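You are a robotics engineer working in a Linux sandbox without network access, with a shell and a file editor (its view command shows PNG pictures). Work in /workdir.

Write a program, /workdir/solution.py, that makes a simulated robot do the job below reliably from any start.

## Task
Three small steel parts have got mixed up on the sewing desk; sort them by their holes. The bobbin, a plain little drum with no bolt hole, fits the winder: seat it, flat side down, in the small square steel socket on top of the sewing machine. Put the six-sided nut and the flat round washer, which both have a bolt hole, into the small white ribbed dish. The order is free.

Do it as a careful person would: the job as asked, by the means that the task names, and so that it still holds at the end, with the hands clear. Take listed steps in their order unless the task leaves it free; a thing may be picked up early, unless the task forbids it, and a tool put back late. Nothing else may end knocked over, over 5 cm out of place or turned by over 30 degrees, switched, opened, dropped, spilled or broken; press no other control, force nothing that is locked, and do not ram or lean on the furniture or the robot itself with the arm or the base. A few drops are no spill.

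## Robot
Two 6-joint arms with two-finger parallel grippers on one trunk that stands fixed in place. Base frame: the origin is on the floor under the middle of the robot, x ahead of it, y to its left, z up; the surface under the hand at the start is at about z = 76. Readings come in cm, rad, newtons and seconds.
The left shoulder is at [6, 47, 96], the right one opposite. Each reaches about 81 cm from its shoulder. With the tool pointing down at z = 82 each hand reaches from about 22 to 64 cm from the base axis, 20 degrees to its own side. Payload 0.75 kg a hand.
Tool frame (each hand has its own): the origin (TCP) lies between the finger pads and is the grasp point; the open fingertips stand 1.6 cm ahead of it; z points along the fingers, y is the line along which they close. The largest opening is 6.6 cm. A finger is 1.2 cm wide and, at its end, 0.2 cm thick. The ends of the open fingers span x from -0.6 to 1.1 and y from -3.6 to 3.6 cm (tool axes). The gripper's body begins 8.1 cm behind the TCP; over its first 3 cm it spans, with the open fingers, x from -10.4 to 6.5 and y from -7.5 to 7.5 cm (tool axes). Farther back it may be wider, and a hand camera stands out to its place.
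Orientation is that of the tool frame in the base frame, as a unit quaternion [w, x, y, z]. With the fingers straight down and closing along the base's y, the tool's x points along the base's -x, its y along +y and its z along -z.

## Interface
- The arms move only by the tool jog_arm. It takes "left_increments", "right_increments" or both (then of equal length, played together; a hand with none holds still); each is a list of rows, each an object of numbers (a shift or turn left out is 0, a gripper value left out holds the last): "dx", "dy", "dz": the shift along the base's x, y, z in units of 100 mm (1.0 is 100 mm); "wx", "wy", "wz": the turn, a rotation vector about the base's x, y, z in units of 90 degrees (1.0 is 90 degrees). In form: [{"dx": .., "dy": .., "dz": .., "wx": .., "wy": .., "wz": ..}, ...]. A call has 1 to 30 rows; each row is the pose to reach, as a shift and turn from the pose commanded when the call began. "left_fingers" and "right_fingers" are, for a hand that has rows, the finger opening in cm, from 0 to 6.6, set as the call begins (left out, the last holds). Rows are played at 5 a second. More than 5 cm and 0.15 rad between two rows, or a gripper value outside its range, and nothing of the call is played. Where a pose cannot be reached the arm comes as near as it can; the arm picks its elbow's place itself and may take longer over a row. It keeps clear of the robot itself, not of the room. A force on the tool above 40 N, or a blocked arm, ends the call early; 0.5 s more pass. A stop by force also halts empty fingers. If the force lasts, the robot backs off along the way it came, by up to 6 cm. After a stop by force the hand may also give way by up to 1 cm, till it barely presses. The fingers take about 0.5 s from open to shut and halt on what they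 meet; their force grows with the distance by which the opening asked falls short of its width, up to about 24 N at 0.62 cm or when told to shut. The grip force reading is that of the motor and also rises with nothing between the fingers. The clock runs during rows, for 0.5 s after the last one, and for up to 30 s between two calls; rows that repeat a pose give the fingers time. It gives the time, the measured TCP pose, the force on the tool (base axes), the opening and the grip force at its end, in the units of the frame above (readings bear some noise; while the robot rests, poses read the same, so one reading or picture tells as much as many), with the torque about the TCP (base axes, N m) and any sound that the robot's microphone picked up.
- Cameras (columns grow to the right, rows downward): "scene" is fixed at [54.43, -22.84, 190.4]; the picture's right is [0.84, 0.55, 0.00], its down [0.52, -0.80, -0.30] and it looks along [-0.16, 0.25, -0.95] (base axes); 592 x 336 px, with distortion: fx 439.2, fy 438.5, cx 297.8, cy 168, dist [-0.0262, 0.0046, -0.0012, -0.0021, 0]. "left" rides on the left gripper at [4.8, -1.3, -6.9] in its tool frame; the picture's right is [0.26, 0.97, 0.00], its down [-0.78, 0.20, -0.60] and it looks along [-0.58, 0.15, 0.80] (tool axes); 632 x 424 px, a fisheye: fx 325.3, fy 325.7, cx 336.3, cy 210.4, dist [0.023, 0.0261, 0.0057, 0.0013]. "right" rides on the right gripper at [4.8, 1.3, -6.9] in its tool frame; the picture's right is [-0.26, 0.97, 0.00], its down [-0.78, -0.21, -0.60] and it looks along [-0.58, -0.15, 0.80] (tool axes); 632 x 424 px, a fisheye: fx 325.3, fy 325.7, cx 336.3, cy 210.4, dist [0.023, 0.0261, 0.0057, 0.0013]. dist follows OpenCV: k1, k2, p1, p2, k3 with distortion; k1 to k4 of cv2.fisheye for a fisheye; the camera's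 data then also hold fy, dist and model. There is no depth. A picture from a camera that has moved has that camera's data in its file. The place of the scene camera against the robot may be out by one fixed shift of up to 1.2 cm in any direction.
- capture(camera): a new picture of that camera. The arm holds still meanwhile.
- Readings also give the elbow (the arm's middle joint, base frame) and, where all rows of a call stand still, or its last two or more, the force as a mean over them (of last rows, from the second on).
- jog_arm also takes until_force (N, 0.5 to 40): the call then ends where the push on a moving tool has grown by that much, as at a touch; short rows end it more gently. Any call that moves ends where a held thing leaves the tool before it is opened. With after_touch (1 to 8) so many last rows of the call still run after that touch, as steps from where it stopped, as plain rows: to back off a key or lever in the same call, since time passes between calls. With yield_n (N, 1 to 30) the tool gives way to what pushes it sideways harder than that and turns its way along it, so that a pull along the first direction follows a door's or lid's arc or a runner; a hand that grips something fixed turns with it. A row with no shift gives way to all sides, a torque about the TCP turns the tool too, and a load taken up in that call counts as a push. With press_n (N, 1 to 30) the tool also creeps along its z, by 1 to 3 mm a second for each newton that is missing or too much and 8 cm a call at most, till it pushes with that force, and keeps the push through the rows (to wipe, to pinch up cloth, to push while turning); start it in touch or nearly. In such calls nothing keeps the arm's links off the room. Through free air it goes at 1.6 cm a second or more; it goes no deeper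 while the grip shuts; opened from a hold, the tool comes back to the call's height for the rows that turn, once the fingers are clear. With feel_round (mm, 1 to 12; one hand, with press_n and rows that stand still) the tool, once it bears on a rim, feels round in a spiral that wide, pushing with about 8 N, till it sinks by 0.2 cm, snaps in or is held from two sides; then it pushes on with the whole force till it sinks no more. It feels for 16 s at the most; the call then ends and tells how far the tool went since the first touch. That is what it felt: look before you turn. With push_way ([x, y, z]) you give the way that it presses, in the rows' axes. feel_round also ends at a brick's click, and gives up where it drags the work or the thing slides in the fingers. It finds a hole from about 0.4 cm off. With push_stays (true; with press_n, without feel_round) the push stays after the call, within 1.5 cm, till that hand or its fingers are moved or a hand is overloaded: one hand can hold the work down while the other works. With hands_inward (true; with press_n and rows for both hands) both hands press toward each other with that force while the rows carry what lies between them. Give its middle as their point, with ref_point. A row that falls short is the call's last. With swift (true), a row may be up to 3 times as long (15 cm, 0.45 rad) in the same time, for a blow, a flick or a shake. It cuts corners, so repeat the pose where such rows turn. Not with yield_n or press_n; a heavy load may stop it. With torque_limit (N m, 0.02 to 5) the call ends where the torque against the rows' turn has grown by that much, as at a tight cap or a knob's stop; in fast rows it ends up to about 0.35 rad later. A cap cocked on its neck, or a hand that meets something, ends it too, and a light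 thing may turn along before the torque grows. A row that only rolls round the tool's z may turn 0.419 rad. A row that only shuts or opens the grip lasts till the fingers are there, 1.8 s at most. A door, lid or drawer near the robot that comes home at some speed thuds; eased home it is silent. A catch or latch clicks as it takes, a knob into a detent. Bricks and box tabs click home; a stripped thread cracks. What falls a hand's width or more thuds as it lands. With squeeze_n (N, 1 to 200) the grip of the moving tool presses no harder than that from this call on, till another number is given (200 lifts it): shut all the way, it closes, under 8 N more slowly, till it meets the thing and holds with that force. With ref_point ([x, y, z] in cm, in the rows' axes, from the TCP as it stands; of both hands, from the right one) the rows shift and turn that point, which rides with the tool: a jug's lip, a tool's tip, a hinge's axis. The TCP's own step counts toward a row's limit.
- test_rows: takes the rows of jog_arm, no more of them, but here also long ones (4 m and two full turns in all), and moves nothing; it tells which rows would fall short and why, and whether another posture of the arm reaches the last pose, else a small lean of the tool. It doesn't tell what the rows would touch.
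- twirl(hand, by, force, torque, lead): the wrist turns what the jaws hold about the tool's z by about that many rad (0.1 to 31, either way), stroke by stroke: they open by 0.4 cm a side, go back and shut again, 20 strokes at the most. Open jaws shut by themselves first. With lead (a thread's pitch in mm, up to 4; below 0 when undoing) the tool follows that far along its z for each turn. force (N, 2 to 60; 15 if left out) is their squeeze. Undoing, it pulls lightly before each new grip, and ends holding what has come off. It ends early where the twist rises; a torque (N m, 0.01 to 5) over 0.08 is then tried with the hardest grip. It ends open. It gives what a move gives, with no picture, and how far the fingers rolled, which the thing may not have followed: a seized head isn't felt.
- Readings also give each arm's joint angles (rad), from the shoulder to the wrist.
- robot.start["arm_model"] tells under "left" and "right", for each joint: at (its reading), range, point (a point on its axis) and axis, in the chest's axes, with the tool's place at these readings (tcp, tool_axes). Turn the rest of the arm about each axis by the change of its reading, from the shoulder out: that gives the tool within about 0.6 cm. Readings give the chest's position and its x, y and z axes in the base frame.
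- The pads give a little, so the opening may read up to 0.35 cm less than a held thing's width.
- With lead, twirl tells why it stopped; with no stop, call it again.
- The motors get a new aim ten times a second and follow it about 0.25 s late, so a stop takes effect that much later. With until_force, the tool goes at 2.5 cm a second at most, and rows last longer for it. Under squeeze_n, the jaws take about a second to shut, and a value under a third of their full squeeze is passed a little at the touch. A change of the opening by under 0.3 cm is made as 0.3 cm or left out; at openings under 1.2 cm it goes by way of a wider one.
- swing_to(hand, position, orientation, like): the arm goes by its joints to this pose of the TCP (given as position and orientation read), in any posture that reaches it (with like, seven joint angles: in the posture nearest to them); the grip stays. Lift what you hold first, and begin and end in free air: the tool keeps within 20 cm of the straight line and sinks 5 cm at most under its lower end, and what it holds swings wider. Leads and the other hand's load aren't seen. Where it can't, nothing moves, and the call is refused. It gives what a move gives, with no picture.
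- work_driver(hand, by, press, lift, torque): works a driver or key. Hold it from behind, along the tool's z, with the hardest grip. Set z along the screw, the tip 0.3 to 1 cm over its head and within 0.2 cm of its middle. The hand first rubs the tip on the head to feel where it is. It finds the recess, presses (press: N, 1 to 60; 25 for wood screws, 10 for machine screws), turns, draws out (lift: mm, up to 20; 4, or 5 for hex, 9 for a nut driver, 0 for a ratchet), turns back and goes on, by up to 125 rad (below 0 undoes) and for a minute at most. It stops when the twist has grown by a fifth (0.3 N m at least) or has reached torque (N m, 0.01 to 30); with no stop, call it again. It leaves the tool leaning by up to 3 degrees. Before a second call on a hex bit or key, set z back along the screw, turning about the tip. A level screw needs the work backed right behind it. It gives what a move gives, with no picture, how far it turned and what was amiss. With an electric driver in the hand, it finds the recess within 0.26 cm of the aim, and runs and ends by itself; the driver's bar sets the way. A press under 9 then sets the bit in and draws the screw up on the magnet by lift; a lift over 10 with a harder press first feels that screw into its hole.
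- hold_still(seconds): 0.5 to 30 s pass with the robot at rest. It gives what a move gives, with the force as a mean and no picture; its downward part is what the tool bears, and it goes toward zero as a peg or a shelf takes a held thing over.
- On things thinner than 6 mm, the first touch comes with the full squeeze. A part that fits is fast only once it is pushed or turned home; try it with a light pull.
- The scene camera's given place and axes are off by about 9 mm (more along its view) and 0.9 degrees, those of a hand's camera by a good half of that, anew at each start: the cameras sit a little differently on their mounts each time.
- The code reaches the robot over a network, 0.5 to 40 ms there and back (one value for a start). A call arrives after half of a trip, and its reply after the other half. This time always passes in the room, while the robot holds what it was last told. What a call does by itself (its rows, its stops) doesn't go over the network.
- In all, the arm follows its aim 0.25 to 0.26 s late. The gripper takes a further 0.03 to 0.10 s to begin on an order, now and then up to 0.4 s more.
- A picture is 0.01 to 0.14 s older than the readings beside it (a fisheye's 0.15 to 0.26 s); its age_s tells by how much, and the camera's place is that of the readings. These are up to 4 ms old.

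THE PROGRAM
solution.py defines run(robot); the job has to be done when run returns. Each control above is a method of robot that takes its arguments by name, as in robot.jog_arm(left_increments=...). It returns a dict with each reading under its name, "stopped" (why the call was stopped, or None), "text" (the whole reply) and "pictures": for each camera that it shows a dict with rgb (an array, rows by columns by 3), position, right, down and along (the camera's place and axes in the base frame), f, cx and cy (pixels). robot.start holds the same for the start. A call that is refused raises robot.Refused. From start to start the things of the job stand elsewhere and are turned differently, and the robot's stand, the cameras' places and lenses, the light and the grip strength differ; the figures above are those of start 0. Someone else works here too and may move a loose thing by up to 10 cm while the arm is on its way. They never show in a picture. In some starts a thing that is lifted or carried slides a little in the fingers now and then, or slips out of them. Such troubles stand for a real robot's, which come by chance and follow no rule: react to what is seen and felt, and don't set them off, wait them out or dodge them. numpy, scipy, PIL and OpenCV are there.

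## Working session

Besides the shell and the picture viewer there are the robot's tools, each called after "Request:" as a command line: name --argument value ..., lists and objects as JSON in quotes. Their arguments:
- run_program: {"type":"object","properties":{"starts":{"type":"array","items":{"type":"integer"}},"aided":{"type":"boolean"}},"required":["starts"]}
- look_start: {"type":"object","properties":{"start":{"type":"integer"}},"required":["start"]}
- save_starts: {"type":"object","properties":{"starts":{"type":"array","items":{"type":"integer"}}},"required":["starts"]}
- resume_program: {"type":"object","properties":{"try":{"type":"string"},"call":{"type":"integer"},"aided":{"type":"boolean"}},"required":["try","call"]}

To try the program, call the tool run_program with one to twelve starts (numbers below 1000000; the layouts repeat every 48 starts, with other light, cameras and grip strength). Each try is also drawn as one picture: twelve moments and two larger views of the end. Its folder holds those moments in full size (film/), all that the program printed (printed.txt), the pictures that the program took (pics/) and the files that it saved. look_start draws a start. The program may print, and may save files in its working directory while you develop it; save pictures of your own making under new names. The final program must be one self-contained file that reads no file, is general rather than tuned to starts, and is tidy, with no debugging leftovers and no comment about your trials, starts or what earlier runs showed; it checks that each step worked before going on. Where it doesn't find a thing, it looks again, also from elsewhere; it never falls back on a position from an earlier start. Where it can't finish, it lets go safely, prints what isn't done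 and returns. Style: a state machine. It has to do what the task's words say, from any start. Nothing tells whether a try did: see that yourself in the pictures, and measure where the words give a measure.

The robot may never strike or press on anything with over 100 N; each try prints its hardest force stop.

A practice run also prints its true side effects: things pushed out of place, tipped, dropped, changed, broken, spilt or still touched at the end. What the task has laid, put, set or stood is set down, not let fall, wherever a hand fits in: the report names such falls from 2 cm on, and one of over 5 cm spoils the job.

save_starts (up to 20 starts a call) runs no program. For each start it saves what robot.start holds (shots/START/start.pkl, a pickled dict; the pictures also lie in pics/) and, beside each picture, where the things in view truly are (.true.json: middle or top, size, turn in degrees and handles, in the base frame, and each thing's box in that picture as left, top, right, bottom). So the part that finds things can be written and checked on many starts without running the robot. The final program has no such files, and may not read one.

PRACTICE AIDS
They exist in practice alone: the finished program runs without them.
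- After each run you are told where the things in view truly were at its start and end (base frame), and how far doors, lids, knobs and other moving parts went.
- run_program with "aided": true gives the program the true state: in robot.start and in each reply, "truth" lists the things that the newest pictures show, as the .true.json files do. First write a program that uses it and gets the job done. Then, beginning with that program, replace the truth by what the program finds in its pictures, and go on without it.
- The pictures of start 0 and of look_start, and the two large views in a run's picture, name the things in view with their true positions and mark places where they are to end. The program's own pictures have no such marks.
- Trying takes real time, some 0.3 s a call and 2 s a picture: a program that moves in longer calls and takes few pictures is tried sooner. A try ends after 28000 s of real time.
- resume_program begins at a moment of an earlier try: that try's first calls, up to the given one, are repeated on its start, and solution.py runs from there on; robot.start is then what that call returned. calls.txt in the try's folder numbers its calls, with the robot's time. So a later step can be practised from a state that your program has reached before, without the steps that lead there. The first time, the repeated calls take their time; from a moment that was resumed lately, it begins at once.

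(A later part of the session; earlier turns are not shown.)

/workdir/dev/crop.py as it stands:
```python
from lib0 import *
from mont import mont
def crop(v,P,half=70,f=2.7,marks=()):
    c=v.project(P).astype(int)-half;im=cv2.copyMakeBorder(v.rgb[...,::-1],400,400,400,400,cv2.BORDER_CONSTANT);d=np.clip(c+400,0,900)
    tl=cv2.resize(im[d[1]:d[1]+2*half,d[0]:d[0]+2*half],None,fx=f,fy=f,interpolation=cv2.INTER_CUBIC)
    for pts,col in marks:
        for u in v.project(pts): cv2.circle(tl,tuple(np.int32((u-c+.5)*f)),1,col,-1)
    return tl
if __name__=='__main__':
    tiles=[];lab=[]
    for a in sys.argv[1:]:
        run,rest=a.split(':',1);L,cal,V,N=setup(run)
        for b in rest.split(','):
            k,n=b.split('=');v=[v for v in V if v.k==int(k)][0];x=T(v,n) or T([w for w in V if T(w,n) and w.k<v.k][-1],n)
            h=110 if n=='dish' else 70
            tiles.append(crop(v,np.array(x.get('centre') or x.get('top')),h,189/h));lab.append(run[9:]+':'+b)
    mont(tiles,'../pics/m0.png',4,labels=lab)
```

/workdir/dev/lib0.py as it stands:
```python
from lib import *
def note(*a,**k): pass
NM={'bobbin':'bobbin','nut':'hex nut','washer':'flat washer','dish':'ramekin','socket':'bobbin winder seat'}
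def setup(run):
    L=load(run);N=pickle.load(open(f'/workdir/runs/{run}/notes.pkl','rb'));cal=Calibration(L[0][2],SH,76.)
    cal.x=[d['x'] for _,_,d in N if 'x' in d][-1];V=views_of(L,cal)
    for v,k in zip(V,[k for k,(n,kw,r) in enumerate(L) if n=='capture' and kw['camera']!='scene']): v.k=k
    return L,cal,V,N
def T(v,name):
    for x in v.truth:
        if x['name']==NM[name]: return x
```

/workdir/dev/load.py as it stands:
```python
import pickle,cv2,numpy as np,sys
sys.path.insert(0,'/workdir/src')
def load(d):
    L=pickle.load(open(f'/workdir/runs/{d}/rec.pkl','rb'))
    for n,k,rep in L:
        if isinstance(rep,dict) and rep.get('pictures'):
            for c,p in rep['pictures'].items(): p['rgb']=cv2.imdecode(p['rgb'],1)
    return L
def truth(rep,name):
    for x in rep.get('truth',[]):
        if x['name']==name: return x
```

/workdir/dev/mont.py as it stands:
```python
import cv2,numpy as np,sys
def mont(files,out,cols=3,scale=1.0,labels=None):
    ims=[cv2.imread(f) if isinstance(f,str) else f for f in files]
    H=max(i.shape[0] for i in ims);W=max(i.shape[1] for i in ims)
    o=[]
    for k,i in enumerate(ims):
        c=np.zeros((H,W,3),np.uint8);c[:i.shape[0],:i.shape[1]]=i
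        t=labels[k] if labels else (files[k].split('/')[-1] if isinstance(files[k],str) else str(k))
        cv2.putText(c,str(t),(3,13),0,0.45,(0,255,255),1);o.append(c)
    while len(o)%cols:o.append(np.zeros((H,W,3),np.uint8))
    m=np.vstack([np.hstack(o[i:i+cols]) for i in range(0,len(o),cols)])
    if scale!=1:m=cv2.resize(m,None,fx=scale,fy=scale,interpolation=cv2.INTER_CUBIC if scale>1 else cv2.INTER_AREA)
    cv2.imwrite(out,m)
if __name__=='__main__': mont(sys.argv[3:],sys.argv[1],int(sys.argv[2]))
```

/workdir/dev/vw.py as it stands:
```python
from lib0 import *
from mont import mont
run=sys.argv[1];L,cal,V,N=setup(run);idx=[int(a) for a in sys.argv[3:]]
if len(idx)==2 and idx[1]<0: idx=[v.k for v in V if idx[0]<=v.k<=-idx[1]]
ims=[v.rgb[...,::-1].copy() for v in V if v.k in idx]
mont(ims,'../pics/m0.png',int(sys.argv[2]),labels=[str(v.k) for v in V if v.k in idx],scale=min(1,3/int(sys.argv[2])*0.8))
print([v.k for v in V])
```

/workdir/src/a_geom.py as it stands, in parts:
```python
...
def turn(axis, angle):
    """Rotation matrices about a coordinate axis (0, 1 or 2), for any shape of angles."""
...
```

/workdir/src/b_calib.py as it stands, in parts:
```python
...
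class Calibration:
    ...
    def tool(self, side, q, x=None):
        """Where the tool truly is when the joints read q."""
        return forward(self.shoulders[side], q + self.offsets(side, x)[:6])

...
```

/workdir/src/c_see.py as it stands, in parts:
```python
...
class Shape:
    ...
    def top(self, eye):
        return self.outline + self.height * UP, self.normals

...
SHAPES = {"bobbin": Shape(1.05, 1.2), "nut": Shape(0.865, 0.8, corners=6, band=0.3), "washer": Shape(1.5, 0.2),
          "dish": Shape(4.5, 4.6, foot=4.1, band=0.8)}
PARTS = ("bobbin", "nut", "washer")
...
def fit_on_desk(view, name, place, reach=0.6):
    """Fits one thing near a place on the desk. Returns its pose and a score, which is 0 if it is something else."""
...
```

```bash
cd /workdir/dev && python vw.py 015_start5 4 50 -113 && grep -h -E "^\[[0-9]+\] (gap|down)|left the tool" ../runs/015_start*/notes.txt | cut -c1-110 | head -70
```

```text
[4, 6, 8, 10, 12, 14, 16, 18, 21, 23, 25, 27, 29, 31, 33, 35, 39, 41, 50, 53, 55, 57, 59, 61, 66, 67, 70, 72, 76, 78, 80, 84, 86, 95, 98, 100, 102, 104, 106, 112, 113, 116, 118, 123, 125, 132, 135, 137, 139, 141, 142, 144, 146, 148, 150, 151, 153, 155, 157, 159, 160, 162, 164, 166, 168, 169, 171, 173, 175, 177, 178, 180, 182, 184, 188, 190, 191, 198, 201, 203, 205, 209, 211, 218, 221, 223, 225, 232, 234, 239]
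[48] down [0.03 0.11 0.12] lean -15
[50] gap 2.66 [ 0.37 -0.07  0.14]
[62] SETBACK the right arm was stopped (stopped in row 9 (right hand): the held thing left the tool; the comma
[83] down [ 0.04 -0.04  0.22] lean -0
[85] gap 2.66 [-0.05 -0.06  0.13]
[91] SETBACK the right arm was stopped (stopped in row 6 (right hand): the held thing left the tool; the comma
[108] down [ 0.04 -0.04  0.23] lean -0
[110] gap 2.82 [ 0.23 -0.07  0.21]
[47] down [ 0.   -0.04  0.06] lean -0
[49] gap 2.82 [-0.04  0.07  0.06]
[48] down [-0.01  0.01  0.04] lean -0
[50] gap 2.78 [0.29 0.08 0.04]
[112] down [ 0.09 -0.07 -0.04] lean 40
[114] gap 1.81 [ 0.26 -0.04  0.03]
[49] down [-0.04  0.06  0.12] lean -0
[51] gap 2.88 [0.07 0.25 0.07]
[46] down [-0.04 -0.01 -0.06] lean -0
[48] gap 2.84 [0.07 0.14 0.01]
[75] down [-0.06  0.07 -0.02] lean -0
[77] gap 1.83 [-0.06  0.07 -0.02]
[49] down [ 0.04 -0.07  0.06] lean -0
[51] gap 2.86 [0.39 0.23 0.12]
[70] SETBACK the right arm was stopped (stopped in row 15 (right hand): the held thing left the tool; the comm
[124] down [-0.06 -0.1   0.04] lean -0
[126] gap 1.82 [-0.03 -0.16 -0.07]
[47] down [ 0.   -0.05  0.03] lean -5
[49] gap 2.64 [-0.01  0.07  0.02]
[63] SETBACK the right arm was stopped (stopped in row 6 (right hand): the held thing left the tool; the comma
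[92] down [-0.02 -0.08  0.2 ] lean -0
[94] gap 2.84 [ 0.08 -0.24  0.2 ]
[109] SETBACK the right arm was stopped (stopped in row 6 (right hand): the held thing left the tool; the comm
[129] down [-0.03  0.05  0.03] lean -5
[131] gap 1.8 [-0.06  0.11  0.04]
[186] SETBACK the right arm was stopped (stopped in row 7 (right hand): the held thing left the tool; the comm
[215] down [-0.1   0.03  0.05] lean 35
[217] gap 1.92 [-0.1   0.02  0.05]
[47] down [ 0.02 -0.1   0.07] lean -0
[49] gap 2.84 [ 0.14 -0.03  0.07]
[83] down [-0.09 -0.02 -0.04] lean -10
[85] gap 1.82 [-0.09 -0.02 -0.04]
```

View /workdir/pics/m0.png

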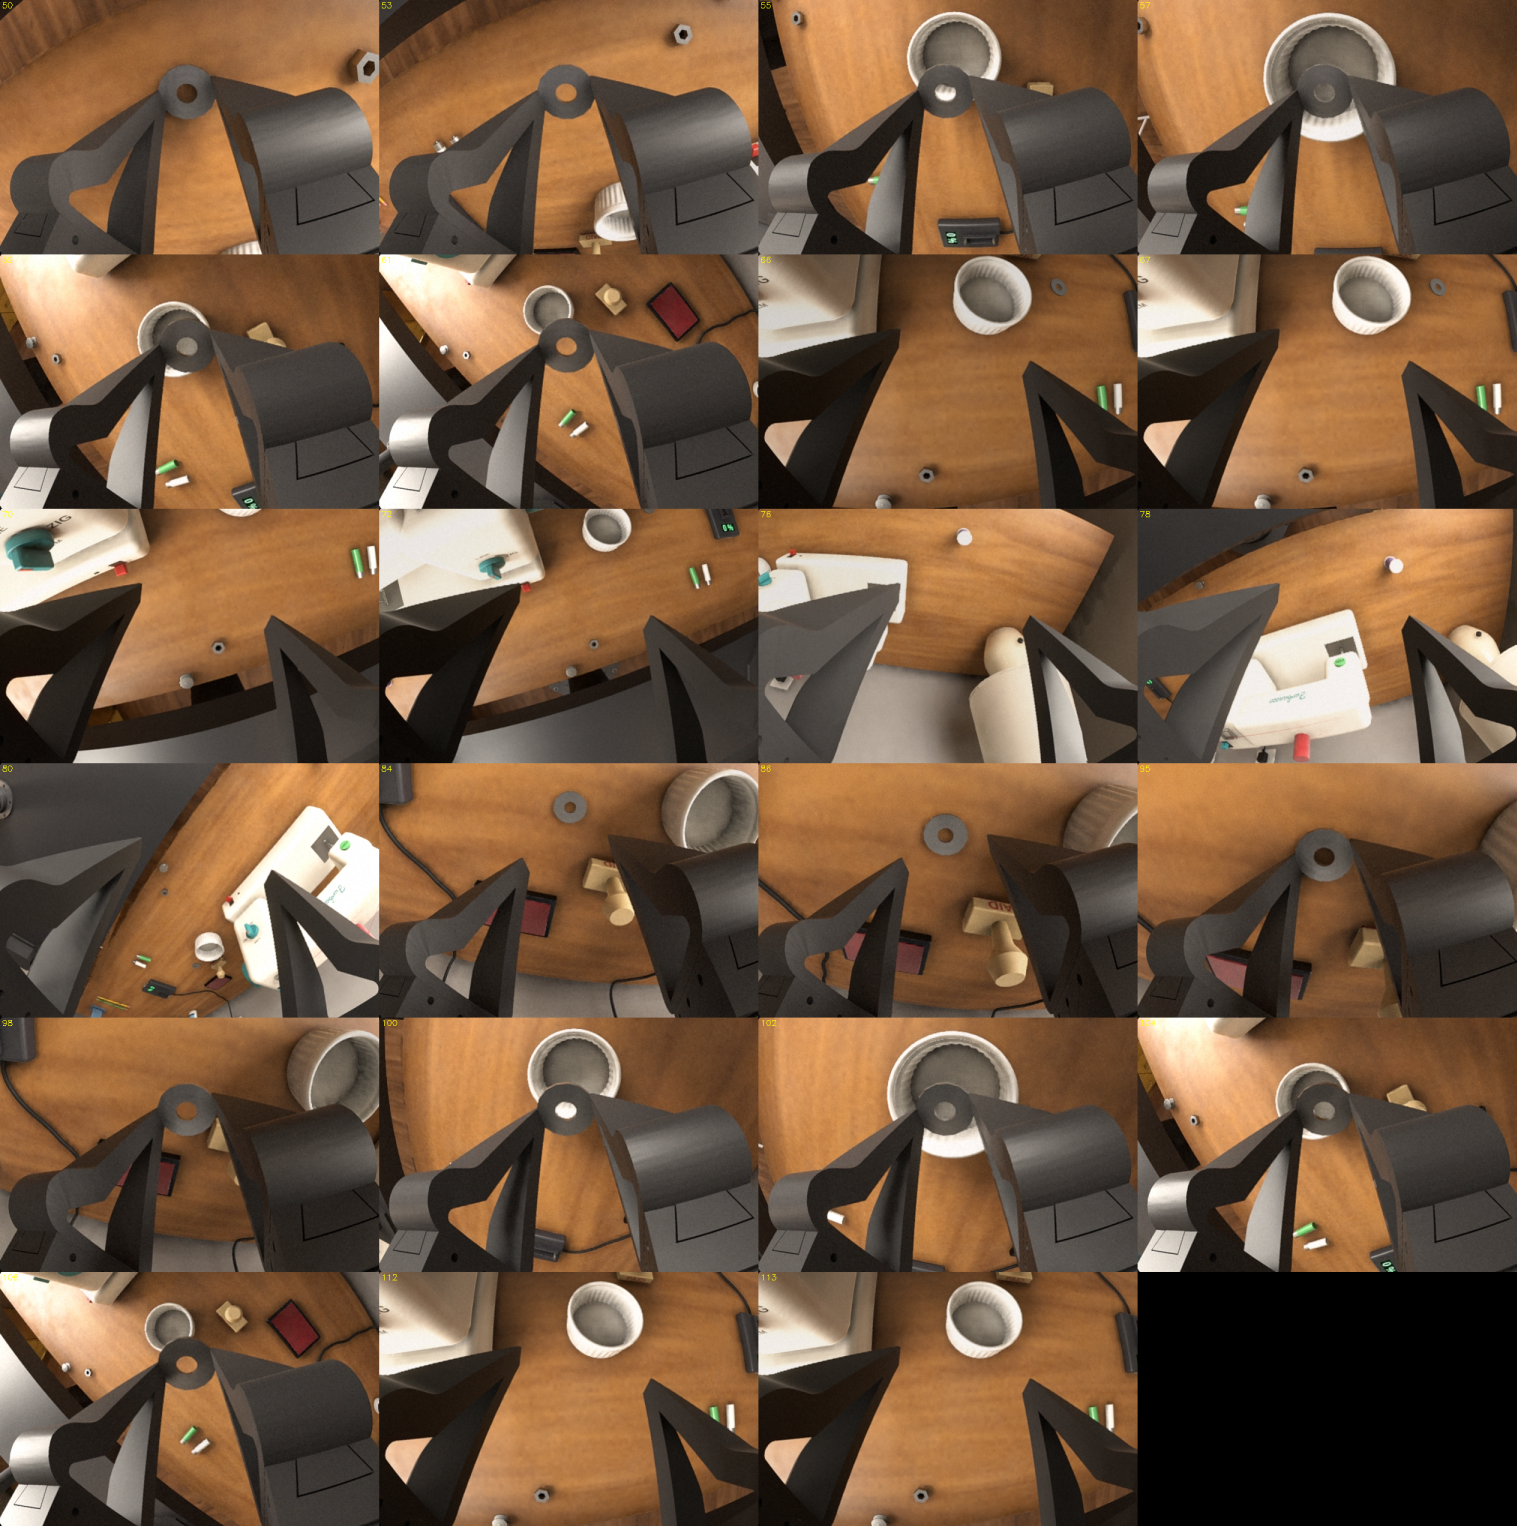

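```bash
cd /workdir/dev && cat lib.py && cat > t19.py <<'E'
from lib0 import *
for d in sorted(glob.glob('/workdir/runs/015_start*')):
    L=pickle.load(open(d+'/rec.pkl','rb'))
    side='right';t0=None
    for k,(n,kw,r) in enumerate(L):
        if not isinstance(r,dict) or n!='jog_arm': continue
        side='left' if 'left_increments' in kw else 'right'
        if kw.get(side+'_fingers')==0: t0=r['time'];path=0;p=np.array(r[side+'_position']);g0=r[side+'_finger_gap'];hs=side;gs=[];vm=0
        if t0 is None or side!=hs: continue
        q=np.array(r[side+'_position']);path+=np.linalg.norm(q-p);p=q;gs.append(r[side+'_finger_gap'])
        rows=np.array([[x[a] for a in('dx','dy','dz','wx','wy','wz')] for x in kw[side+'_increments']])
        v=np.linalg.norm(np.diff(rows[:,:3],axis=0),axis=1)*50;vm=max(vm,v.max())
        if r['stopped'] and 'left the' in r['stopped']:
            print(d[-8:],k,'DROP t %.1f path %.0f'%(r['time']-t0,path),q,r['stopped'][:18],'v',v[:10].round(),'gaps',np.array(gs)[[0,1,-3,-2,-1]],r[side+'_gripper_force']);t0=None
        elif kw.get(side+'_fingers',0)>0:
            print(d[-8:],k,'release t %.1f path %.0f vmax %.0f'%(r['time']-t0,path,vm),np.array(gs)[[0,1,-3,-2,-1]]);t0=None
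    if t0: print(d[-8:],'end held t %.1f path %.0f vmax %.0f'%(r['time']-t0,path,vm),np.array(gs)[[0,1,-3,-2,-1]])
E
python t19.py
```

```text
import sys,glob,time,os,pickle
sys.path.insert(0,'/workdir/dev')
from load import load,truth
exec(''.join(open(f).read() for f in sorted(glob.glob('/workdir/src/*.py'))))
np.set_printoptions(precision=2,suppress=True,linewidth=200)
SH={'left':np.array([6,47.,96]),'right':np.array([6,-47.,96])}
def views_of(L,cal):
    V=[];gap={'left':6.6,'right':6.6}
    for n,k,r in L[1:]:
        if isinstance(r,dict):
            for s in SIDES: gap[s]=r.get(s+'_finger_gap',gap[s])
        if n=='capture' and k['camera']!='scene':
            v=cal.view(k['camera'],r['pictures'][k['camera']],gap[k['camera']]);v.truth=r.get('truth',[]);V.append(v)
    return V
RUNS=['009_start%d'%s for s in (1,2,3,5,8,11,14,19,23,29,34,45)]
def setup(run):
    L=load(run);cal=Calibration(L[0][2],SH,76.);cal.x=np.load(f'/workdir/runs/{run}/x.npy');V=views_of(L,cal)
    return L,cal,V
def tr(v,name):
    for x in v.truth:
        if x['name']==name: return np.array(x.get('centre') or x.get('top'))
def grid(c,half,res):
    g=np.arange(-half,half+1e-6,res);xx,yy=np.meshgrid(g,g);return np.stack([xx+c[0],yy+c[1],0*xx+c[2]],-1)
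5_start0 61 DROP t 17.2 path 49 [ 46.78 -28.99 111.21] stopped in row 9 ( v [3. 5. 7. 7. 7. 7. 7. 7. 7. 7.] gaps [2.66 2.66 2.66 2.66 0.  ] 19.0
5_start0 90 DROP t 7.0 path 17 [ 49.24 -20.5   88.92] stopped in row 6 ( v [ 6.  9. 11. 11. 11. 11.  7.  4.  1.  0.] gaps [2.66 2.66 2.66 2.66 0.  ] 17.4Traceback (most recent call last):
  File "/workdir/dev/t19.py", line 17, in <module>
    if t0: print(d[-8:],'end held t %.1f path %.0f vmax %.0f'%(r['time']-t0,path,vm),np.array(gs)[[0,1,-3,-2,-1]])
                                                               ~^^^^^^^^
KeyError: 'time'
```

```bash
cd /workdir/dev && sed -i "s/    if t0: print(d\[-8:\],'end held t %.1f path %.0f vmax %.0f'%(r\['time'\]-t0,path,vm)/    if t0: print(d[-8:],'end held t %.1f path %.0f vmax %.0f'%(tl-t0,path,vm)/; s/q=np.array(r\[side+'_position'\]);/tl=r['time'];q=np.array(r[side+'_position']);/" t19.py && python t19.py; grep -h -i -E "slid|slip|drop" ../runs/015_start*/printed.txt | sort | uniq -c | head
```

```text
5_start0 61 DROP t 17.2 path 49 [ 46.78 -28.99 111.21] stopped in row 9 ( v [3. 5. 7. 7. 7. 7. 7. 7. 7. 7.] gaps [2.66 2.66 2.66 2.66 0.  ] 19.0
5_start0 90 DROP t 7.0 path 17 [ 49.24 -20.5   88.92] stopped in row 6 ( v [ 6.  9. 11. 11. 11. 11.  7.  4.  1.  0.] gaps [2.66 2.66 2.66 2.66 0.  ] 17.4
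5_start0 end held t 7.7 path 19 vmax 9 [2.82 2.82 2.82 2.82 2.82]
5_start1 end held t 73.5 path 174 vmax 14 [2.82 2.82 2.82 2.82 2.82]
_start15 104 release t 115.5 path 188 vmax 15 [2.78 2.78 2.76 2.76 3.56]
_start15 end held t 78.2 path 181 vmax 12 [1.81 1.81 1.81 1.81 1.81]
_start23 end held t 49.2 path 88 vmax 9 [2.88 2.88 2.88 2.88 2.88]
5_start3 60 release t 22.1 path 34 vmax 9 [2.84 2.84 2.81 2.81 3.71]
5_start3 end held t 78.8 path 177 vmax 12 [1.83 1.83 1.83 1.83 1.83]
_start39 69 DROP t 35.2 path 58 [ 57.55 -20.4   89.83] stopped in row 15  v [1. 1. 2. 2. 2. 2. 2. 2. 2. 2.] gaps [2.86 2.86 2.77 2.77 0.  ] 19.6
_start39 end held t 74.0 path 202 vmax 13 [1.82 1.82 1.6  1.6  1.6 ]
5_start5 62 DROP t 21.9 path 65 [ 48.63 -24.19 108.26] stopped in row 6 ( v [3. 5. 7. 7. 7. 7. 7. 7. 7. 7.] gaps [2.64 2.64 2.64 2.64 0.  ] 24.5
5_start5 108 DROP t 27.9 path 79 [ 36.91 -41.9  115.1 ] stopped in row 6 ( v [6. 6. 6. 6. 6. 6. 6. 6. 6. 6.] gaps [2.84 2.84 2.64 2.64 0.  ] 25.5
5_start5 185 DROP t 84.3 path 277 [ 50.44 -18.89 104.41] stopped in row 7 ( v [ 6.  9. 12. 12. 12.  8.  4.  2.  0.  0.] gaps [1.8 1.8 1.6 1.6 0. ] 25.1
5_start5 233 release t 22.5 path 53 vmax 12 [1.92 1.92 1.88 1.88 2.76]
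5_start7 68 release t 31.3 path 64 vmax 13 [2.84 2.84 2.66 2.66 3.66]
5_start7 end held t 80.5 path 190 vmax 12 [1.82 1.82 1.56 1.56 1.56]
```

```bash
cd /workdir/dev && cat > hand.py <<'E'
from lib0 import *
from mont import mont
from crop import crop
tiles=[];lab=[]
for a in sys.argv[1:]:
    run,rest=a.split(':',1);L,cal,V,N=setup(run)
    for k in rest.split(','):
        v=min(V,key=lambda v:abs(v.k-int(k)));tcp,ax=cal.tool(v.side,v.q)
        tiles.append(crop(v,tcp+ax[:,2]*1.0,80,2.2));lab.append('%s:%d g%.2f'%(run[9:],v.k,v.gap))
mont(tiles,'../pics/m0.png',4,labels=lab)
E
python hand.py 015_start5:50,61,95,102,104,106,132,175,178,184 015_start0:51,54,86,89,111,114
```

```text
(no output)
```

View /workdir/pics/m0.png

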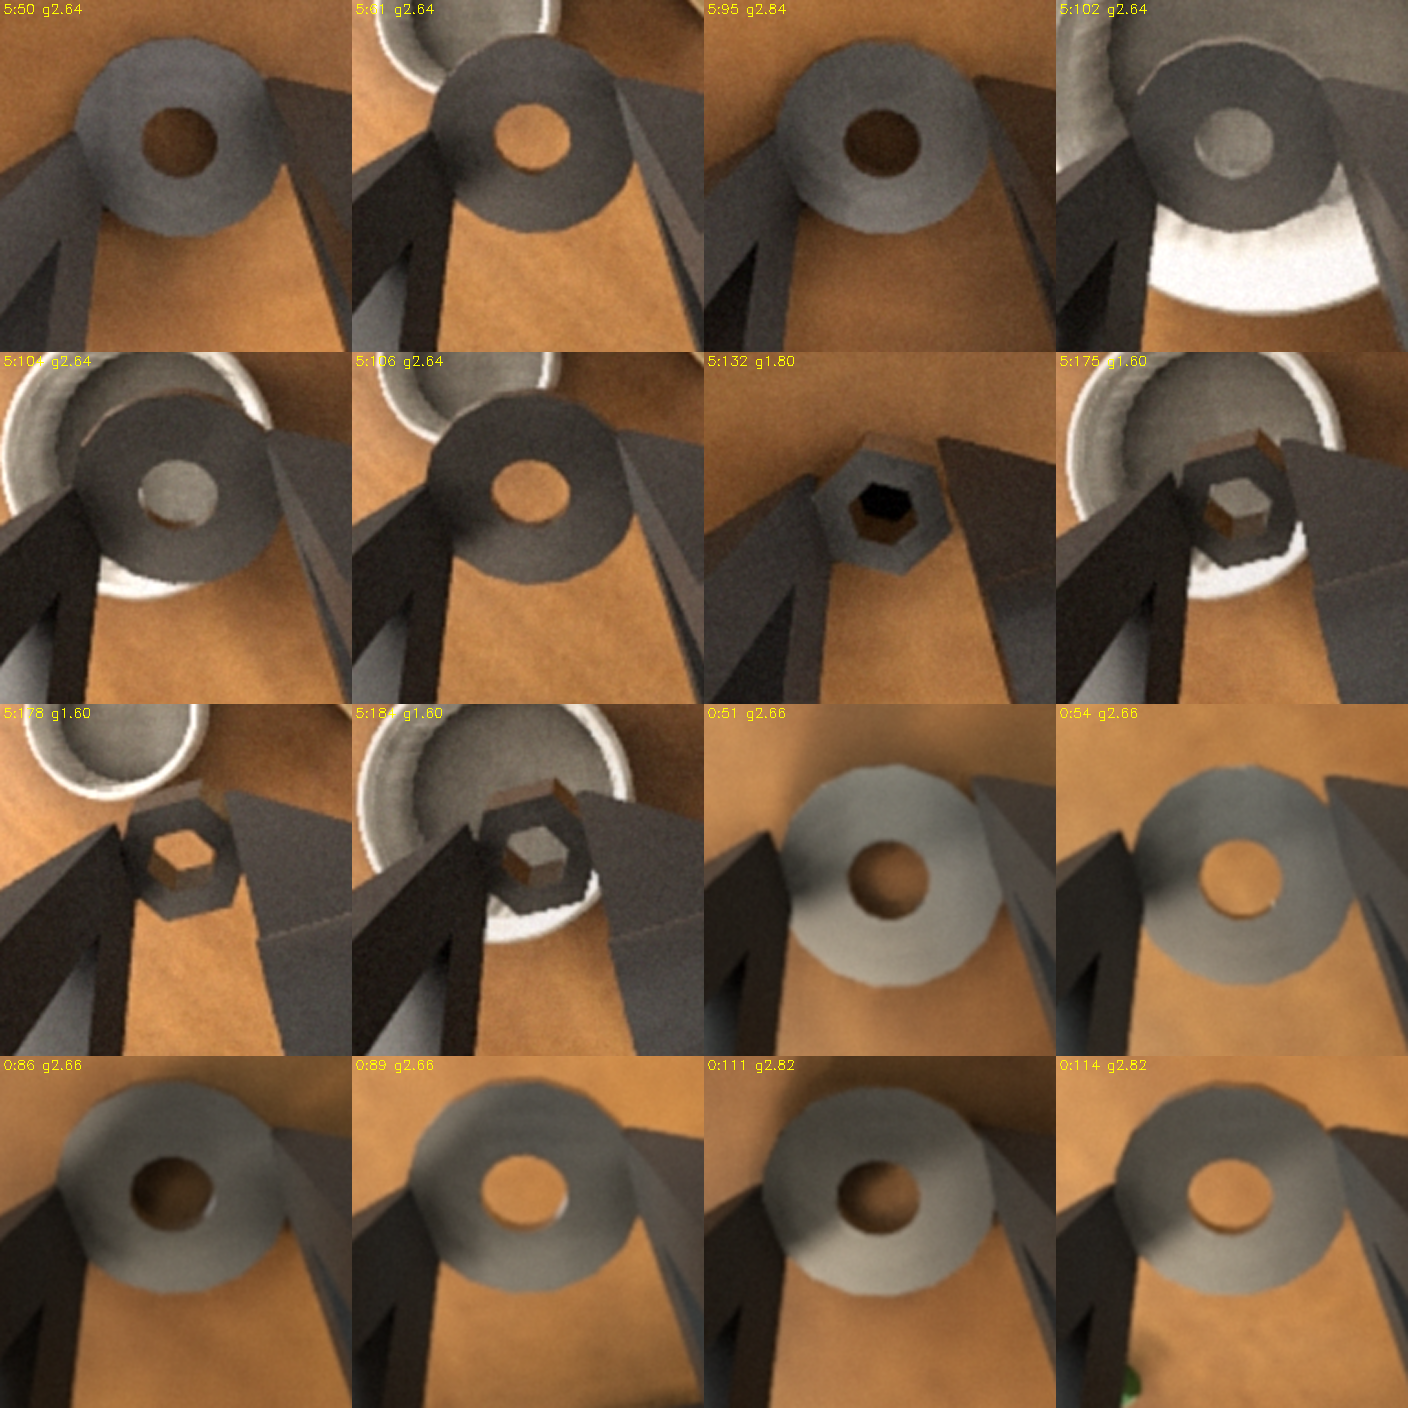

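```bash
cd /workdir/dev && cat > t20.py <<'E'
from lib0 import *
for run in sys.argv[1:]:
    L,cal,V,N=setup(run);print(run)
    t=0;tt={}
    for k,(n,kw,r) in enumerate(L):
        if isinstance(r,dict): t=r.get('time',t)
        tt[k]=t
    o=''
    for v in V:
        if v.gap>3.2 or v.gap<1: 
            if o: print(o);o=''
            continue
        name='washer' if v.gap>2.4 else 'nut'
        x=T(v,name)
        if not x: continue
        tcp,ax=cal.tool(v.side,v.q);d=(np.array(x['centre'])-tcp)@ax
        if np.linalg.norm(d)>4: continue
        o+='%s %d t%.0f g%.2f %s tilt%s turn%s hd%.0f\n'%(name,v.k,tt[v.k],v.gap,d,x.get('tilt'),x.get('turn'),np.degrees(np.arctan2(ax[1,1],ax[0,1])))
    print(o)
E
python t20.py 015_start5 015_start7 | cut -c1-90; cat > t21.py <<'E'
from lib0 import *
from crop import crop
from mont import mont
L,cal,V,N=setup('015_start5');tl=[]
for v in V:
    if v.k in(123,125):
        x=T(v,'nut');print(x);p,s=fit_on_desk(v,'nut',np.r_[x['centre'][:2],cal.desk]);print(p,np.degrees(p[3]),s)
        tl.append(crop(v,p[:3],50,5,[(p[:3]+SHAPES['nut'].top(None)[0]@turn(2,p[3]).T,(0,255,0))]))
mont(tl,'../pics/m0.png',2)
E
python t21.py
```

```text
015_start5
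washer 50 t106 g2.64 [0.77 0.01 1.67] tilt0 turnNone hd89
washer 53 t111 g2.64 [0.69 0.02 1.72] tilt1 turnNone hd90
washer 55 t117 g2.64 [ 0.32 -0.34  1.88] tilt4 turnNone hd10
washer 57 t119 g2.64 [ 0.34 -0.47  1.8 ] tilt4 turnNone hd10
washer 59 t122 g2.64 [ 0.13 -0.38  1.82] tilt14 turnNone hd-15
washer 61 t126 g2.64 [ 0.04 -0.34  1.82] tilt14 turnNone hd-30

washer 95 t197 g2.84 [0.8  0.31 1.7 ] tilt0 turnNone hd120
washer 98 t202 g2.84 [0.68 0.31 1.7 ] tilt0 turnNone hd120
washer 100 t209 g2.64 [ 0.57 -0.35  1.73] tilt10 turnNone hd30
washer 102 t211 g2.64 [ 0.51 -0.35  1.74] tilt10 turnNone hd30
washer 104 t215 g2.64 [ 0.18 -0.37  1.68] tilt19 turnNone hd-15
washer 106 t218 g2.64 [ 0.08 -0.26  1.72] tilt20 turnNone hd-30

nut 132 t272 g1.80 [0.62 0.19 1.47] tilt0 turnNone hd102
nut 135 t277 g1.80 [0.63 0.09 1.52] tilt1 turnNone hd102
nut 137 t282 g1.80 [ 0.58 -0.02  1.5 ] tilt15 turnNone hd90
nut 139 t288 g1.80 [ 0.02 -0.4   1.54] tilt15 turnNone hd-15
nut 141 t291 g1.80 [-0.06 -0.33  1.54] tilt14 turnNone hd-30
nut 142 t291 g1.80 [-0.06 -0.33  1.54] tilt14 turnNone hd-30
nut 144 t295 g1.80 [ 0.12 -0.34  1.57] tilt5 turnNone hd-10
nut 146 t298 g1.80 [ 0.07 -0.41  1.6 ] tilt5 turnNone hd-10
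nut 148 t301 g1.80 [ 0.04 -0.38  1.56] tilt14 turnNone hd-15
nut 150 t304 g1.80 [-0.03 -0.23  1.53] tilt14 turnNone hd-30
nut 151 t304 g1.80 [-0.03 -0.23  1.53] tilt14 turnNone hd-30
nut 153 t308 g1.80 [ 0.08 -0.43  1.58] tilt6 turnNone hd-11
nut 155 t311 g1.80 [ 0.13 -0.43  1.58] tilt5 turnNone hd-10
nut 157 t314 g1.80 [-0.04 -0.37  1.57] tilt14 turnNone hd-15
nut 159 t317 g1.60 [-0.04 -0.31  1.6 ] tilt14 turnNone hd-30
nut 160 t317 g1.60 [-0.04 -0.31  1.6 ] tilt14 turnNone hd-30
nut 162 t321 g1.60 [ 0.01 -0.43  1.74] tilt5 turnNone hd-10
nut 164 t324 g1.60 [ 0.09 -0.49  1.72] tilt5 turnNone hd-10
nut 166 t327 g1.60 [-0.   -0.35  1.74] tilt13 turnNone hd-15
nut 168 t330 g1.60 [-0.06 -0.29  1.76] tilt14 turnNone hd-30
nut 169 t330 g1.60 [-0.06 -0.29  1.76] tilt14 turnNone hd-30
nut 171 t335 g1.60 [-0.   -0.36  1.81] tilt5 turnNone hd-10
nut 173 t337 g1.60 [-0.02 -0.44  1.82] tilt5 turnNone hd-10
nut 175 t340 g1.60 [-0.09 -0.32  1.82] tilt13 turnNone hd-15
nut 177 t344 g1.60 [-0.09 -0.29  1.83] tilt14 turnNone hd-30
nut 178 t344 g1.60 [-0.09 -0.29  1.83] tilt14 turnNone hd-30
nut 180 t348 g1.60 [-0.02 -0.39  1.86] tilt5 turnNone hd-10
nut 182 t351 g1.60 [-0.04 -0.45  2.05] tilt5 turnNone hd-10
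nut 184 t354 g1.60 [-0.12 -0.33  2.02] tilt14 turnNone hd-15


015_start7
washer 50 t108 g2.84 [ 0.12 -0.34  1.66] tilt0 turnNone hd130
washer 53 t112 g2.84 [ 0.04 -0.46  1.66] tilt0 turnNone hd130
washer 56 t122 g2.84 [0.53 0.58 1.78] tilt10 turnNone hd-10
washer 58 t124 g2.84 [0.49 0.53 1.79] tilt10 turnNone hd-10
washer 60 t128 g2.66 [0.52 0.64 1.85] tilt19 turnNone hd-15
washer 61 t128 g2.66 [0.52 0.64 1.85] tilt19 turnNone hd-15
washer 63 t131 g2.66 [0.48 0.6  1.84] tilt10 turnNone hd-10
washer 65 t133 g2.66 [0.5  0.55 1.77] tilt10 turnNone hd-10

nut 86 t166 g1.82 [-0.18  0.23  1.42] tilt0 turnNone hd56
nut 89 t170 g1.82 [-0.28  0.27  1.37] tilt0 turnNone hd56
nut 93 t185 g1.82 [0.72 0.15 1.87] tilt10 turnNone hd-70
nut 95 t188 g1.76 [0.66 0.2  1.86] tilt9 turnNone hd-70
nut 97 t190 g1.76 [0.74 0.17 1.9 ] tilt9 turnNone hd-75
nut 98 t190 g1.76 [0.74 0.17 1.9 ] tilt9 turnNone hd-75
nut 100 t193 g1.76 [0.81 0.23 1.83] tilt10 turnNone hd-70
nut 102 t196 g1.76 [0.71 0.25 1.82] tilt9 turnNone hd-70
nut 104 t199 g1.60 [0.75 0.19 1.84] tilt9 turnNone hd-75
nut 105 t199 g1.60 [0.75 0.19 1.84] tilt9 turnNone hd-75
nut 107 t202 g1.60 [0.71 0.2  1.83] tilt9 turnNone hd-70
nut 109 t204 g1.60 [0.64 0.2  1.82] tilt9 turnNone hd-70
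nut 111 t207 g1.58 [0.72 0.22 2.11] tilt7 turnNone hd-75
nut 112 t207 g1.58 [0.72 0.22 2.11] tilt7 turnNone hd-75
nut 114 t210 g1.58 [0.62 0.24 2.04] tilt8 turnNone hd-70
nut 116 t212 g1.58 [0.6  0.24 2.03] tilt7 turnNone hd-70
nut 118 t215 g1.58 [0.73 0.19 2.05] tilt7 turnNone hd-75
nut 119 t215 g1.58 [0.73 0.19 2.05] tilt7 turnNone hd-75
nut 121 t218 g1.58 [0.63 0.19 2.07] tilt8 turnNone hd-70
nut 123 t221 g1.58 [0.6  0.17 2.02] tilt7 turnNone hd-70
nut 125 t224 g1.58 [0.73 0.22 2.06] tilt7 turnNone hd-75
nut 126 t224 g1.58 [0.73 0.22 2.06] tilt7 turnNone hd-75
nut 128 t227 g1.58 [0.54 0.25 2.17] tilt6 turnNone hd-70
nut 130 t229 g1.58 [0.51 0.14 2.18] tilt5 turnNone hd-70
nut 132 t232 g1.56 [0.52 0.2  2.4 ] tilt3 turnNone hd-75
nut 133 t232 g1.56 [0.52 0.2  2.4 ] tilt3 turnNone hd-75
nut 135 t235 g1.56 [0.54 0.24 2.3 ] tilt3 turnNone hd-70
nut 137 t238 g1.56 [0.46 0.22 2.37] tilt3 turnNone hd-70
nut 139 t241 g1.56 [0.54 0.21 2.39] tilt3 turnNone hd-75
nut 140 t241 g1.56 [0.54 0.21 2.39] tilt3 turnNone hd-75
nut 142 t244 g1.56 [0.52 0.2  2.34] tilt3 turnNone hd-70
nut 144 t246 g1.56 [0.42 0.16 2.36] tilt3 turnNone hd-70

{'name': 'hex nut', 'centre': [26.0, -2.8, 76.4], 'size': [2.0, 1.7, 0.8], 'yaw': -18.0, 'tilt': 0, 'foot_top_z': [76.0, 76.8]}
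[26.49 -2.76 76.08  0.74] 42.349133067771525 0.9906787940446525
{'name': 'hex nut', 'centre': [26.0, -2.8, 76.4], 'size': [2.0, 1.7, 0.8], 'yaw': -18.0, 'tilt': 0, 'foot_top_z': [76.0, 76.8]}
[26.46 -2.75 76.08  0.73] 42.11132484247282 0.9877188923670825
```

View /workdir/pics/m0.png

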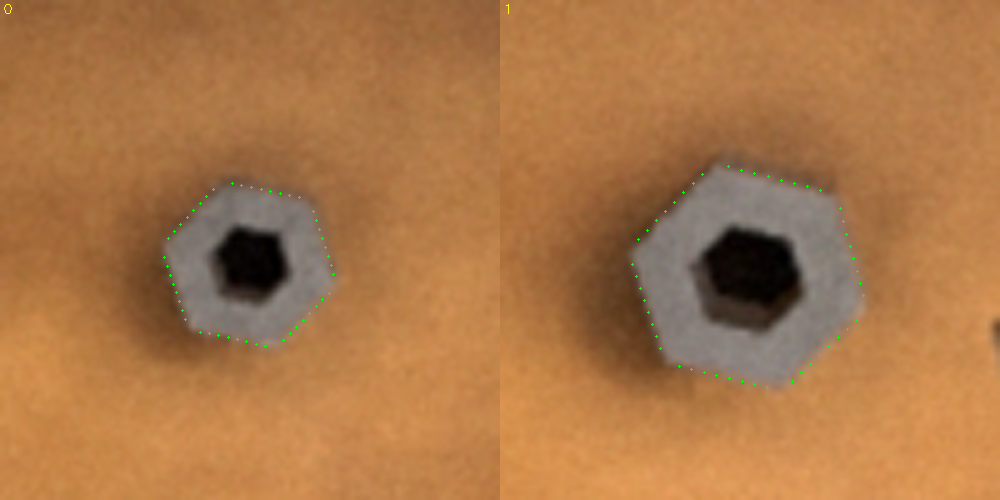

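```bash
cd /workdir/dev && cat > t22.py <<'E'
from lib0 import *
for run in sys.argv[1:]:
    L,cal,V,N=setup(run);print(run)
    t=0;tt={}
    for k,(n,kw,r) in enumerate(L):
        if isinstance(r,dict): t=r.get('time',t)
        tt[k]=t
    # common shift of the calibrated frame
    sh=[]
    for v in V:
        for name in('washer','nut'):
            x=T(v,name)
            if x and v.gap>3.5 and abs(x['centre'][2]-76.2)<.3 and np.linalg.norm(v.position-x['centre'])<22:
                p,s=fit_on_desk(v,name,np.r_[x['centre'][:2],cal.desk])
                if s>.9: sh.append(p[:3]-np.r_[x['centre'][:2],76])
    sh=np.median(sh,0);print(' shift',sh)
    o={}
    for v in V:
        if v.gap>3.2 or v.gap<1: continue
        tcp,ax=cal.tool(v.side,v.q)
        for name in PARTS:
            x=T(v,name)
            if not x: continue
            d=(np.array(x['centre'])+sh-tcp)@ax
            if np.linalg.norm(d)>3: continue
            o.setdefault(name,[]).append((tt[v.k],d[0],d[2]))
    for n,a in o.items():
        a=np.array(a);a=a[np.r_[True,np.diff(a[:,0])>0]]
        if len(a)>12: a=a[::2]
        print(' ',n,' '.join('%.0f:%.1f/%.2f'%(t-a[0,0],x,z) for t,x,z in a))
E
python t22.py 015_start{0,1,3,5,7,15,23,39}
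```

```text
015_start0
 shift [ 0.51 -0.1   0.2 ]
  washer 0:-0.3/1.57 5:-0.3/1.53 8:-0.3/1.61 10:-0.3/1.63 14:-0.2/1.60 64:0.3/1.62 69:0.3/1.59 97:0.2/1.63 102:0.3/1.65 105:0.3/1.60
015_start1
 shift [ 0.4   0.25 -0.13]
  washer 0:0.3/1.49 12:0.5/1.48 18:0.4/1.53 24:0.4/1.50 30:0.4/1.49 35:0.4/1.51 41:0.4/1.48 46:0.4/1.45 52:0.5/1.47 57:0.4/1.45 63:0.4/1.47 68:0.4/1.50 74:0.4/1.43
015_start3
 shift [-0.46  0.03  0.01]
  washer 0:0.4/1.42 4:0.4/1.35 13:0.5/1.35 16:0.5/1.32
  nut 0:0.3/1.23 17:0.2/1.16 23:0.3/1.23 28:0.3/1.15 34:0.3/1.21 40:0.3/1.18 45:0.2/1.14 51:0.2/1.23 56:0.2/1.22 62:0.2/1.18 68:0.2/1.16 73:0.3/1.20 79:0.3/1.17
015_start5
 shift [0.53 0.03 0.08]
  washer 0:0.3/1.54 4:0.2/1.58 10:0.3/1.78 13:0.3/1.71 16:0.3/1.80 19:0.3/1.85 91:0.3/1.63 95:0.2/1.62 102:0.3/1.61 105:0.3/1.63 108:0.4/1.66 112:0.4/1.75
  nut 0:0.1/1.34 10:0.0/1.51 19:0.2/1.57 26:0.2/1.55 32:0.3/1.55 39:0.3/1.53 45:0.3/1.62 52:0.2/1.67 58:0.2/1.78 65:0.1/1.77 71:0.2/1.85 78:0.1/1.99
  bobbin 0:0.7/1.69 4:0.7/1.64 10:0.6/1.76 13:0.6/1.71 21:0.6/1.74 22:0.8/1.93
015_start7
 shift [-0.45  0.07  0.17]
  washer 0:0.4/1.48 4:0.3/1.49 14:0.6/1.60 16:0.5/1.61 20:0.5/1.68 23:0.5/1.66 25:0.5/1.59
  nut 0:0.3/1.31 19:0.4/1.57 25:0.4/1.60 30:0.4/1.52 36:0.4/1.53 41:0.4/1.81 47:0.3/1.74 53:0.3/1.77 58:0.4/1.76 64:0.2/1.88 70:0.2/2.00 75:0.2/2.09 80:0.1/2.06
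015_start15
 shift [-0.62  0.48  0.18]
  washer 0:0.4/1.50 9:0.3/1.43 16:0.5/1.47 80:0.4/1.40 88:0.2/1.29 96:0.2/1.36 106:0.6/1.60
  nut 0:0.6/1.49 9:0.6/1.40 18:0.8/1.32 24:0.9/1.28 30:0.8/1.27 36:0.8/1.41 42:0.8/1.31 48:0.8/1.32 54:0.8/1.41 60:0.9/1.39 66:0.8/1.35 72:0.8/1.43 78:0.8/1.28
015_start23
 shift [ 0.14  0.22 -0.07]
  washer 0:0.2/1.48 13:0.4/1.49 18:0.4/1.45 24:0.4/1.44 29:0.4/1.46 34:0.4/1.41 39:0.5/1.42 44:0.4/1.43 49:0.5/1.48
015_start39
 shift [0.21 0.37 0.11]
  washer 0:0.4/1.52 4:0.4/1.55 8:0.4/1.61 11:0.5/1.60 19:0.5/1.57 28:0.4/1.68 31:0.4/1.58
  nut 0:0.2/1.26 12:0.1/1.49 18:0.1/1.46 23:0.2/1.44 29:0.1/1.47 35:0.1/1.45 40:0.1/1.50 46:0.2/1.43 52:0.1/1.47 57:0.1/1.50 63:0.2/1.48 68:0.1/1.47 74:0.0/1.60
```

```bash
cd /workdir/dev && sed -n '/bobbin \[/,$p' ../runs/015_start5/notes.txt | cut -c1-130 && python vw.py 015_start5 4 198 -239
```

```text
[193] bobbin [ 4.2  19.51]
[195] == inspect
[203] socket [-0.24  0.28  0.16  0.  ] 1.34
[203] == approach
[205] refit bobbin [-0.28  0.31  0.    0.  ] 0.98
[209] refit bobbin [-0.01 -0.23 -0.   -0.  ] 0.98
[211] refit bobbin [-0.02 -0.05 -0.    0.  ] 0.96
[211] joint fit [0.1  0.19 0.16 0.  ]
[211] == grasp
[213]   lower 0.31 [0.06 0.12 0.64] 0.00
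[214]   lower 0.50 [0.01 0.09 0.16] 0.00
[215]   lower 0.16 [-0.1   0.03  0.05] 0.05
[215] down [-0.1   0.03  0.05] lean 35
[217] gap 1.92 [-0.1   0.02  0.05]
[220] == carry
[221] == seat
[226] seat q [-35.01  25.21  59.59 -25.32  70.7   39.71] lean 34
[226]   insert [-0.02 -0.51  2.13] 0.00 0 F11
[227]   insert [-0.08 -0.42  1.42] 0.00 0 F13
[228]   insert [-0.08 -0.39  0.85] 0.00 0 F15
[229]   insert [-0.06 -0.17  0.56] 0.00 0 F17
[230]   insert [ 0.05 -0.08  0.51] 0.00 0 F13
[231]   insert [ 0.04 -0.08  0.3 ] 0.18 0 F16
[239] == choose
[239] == finish
[4, 6, 8, 10, 12, 14, 16, 18, 21, 23, 25, 27, 29, 31, 33, 35, 39, 41, 50, 53, 55, 57, 59, 61, 66, 67, 70, 72, 76, 78, 80, 84, 86, 95, 98, 100, 102, 104, 106, 112, 113, 116, 118, 123, 125, 132, 135, 137, 139, 141, 142, 144, 146, 148, 150, 151, 153, 155, 157, 159, 160, 162, 164, 166, 168, 169, 171, 173, 175, 177, 178, 180, 182, 184, 188, 190, 191, 198, 201, 203, 205, 209, 211, 218, 221, 223, 225, 232, 234, 239]
```

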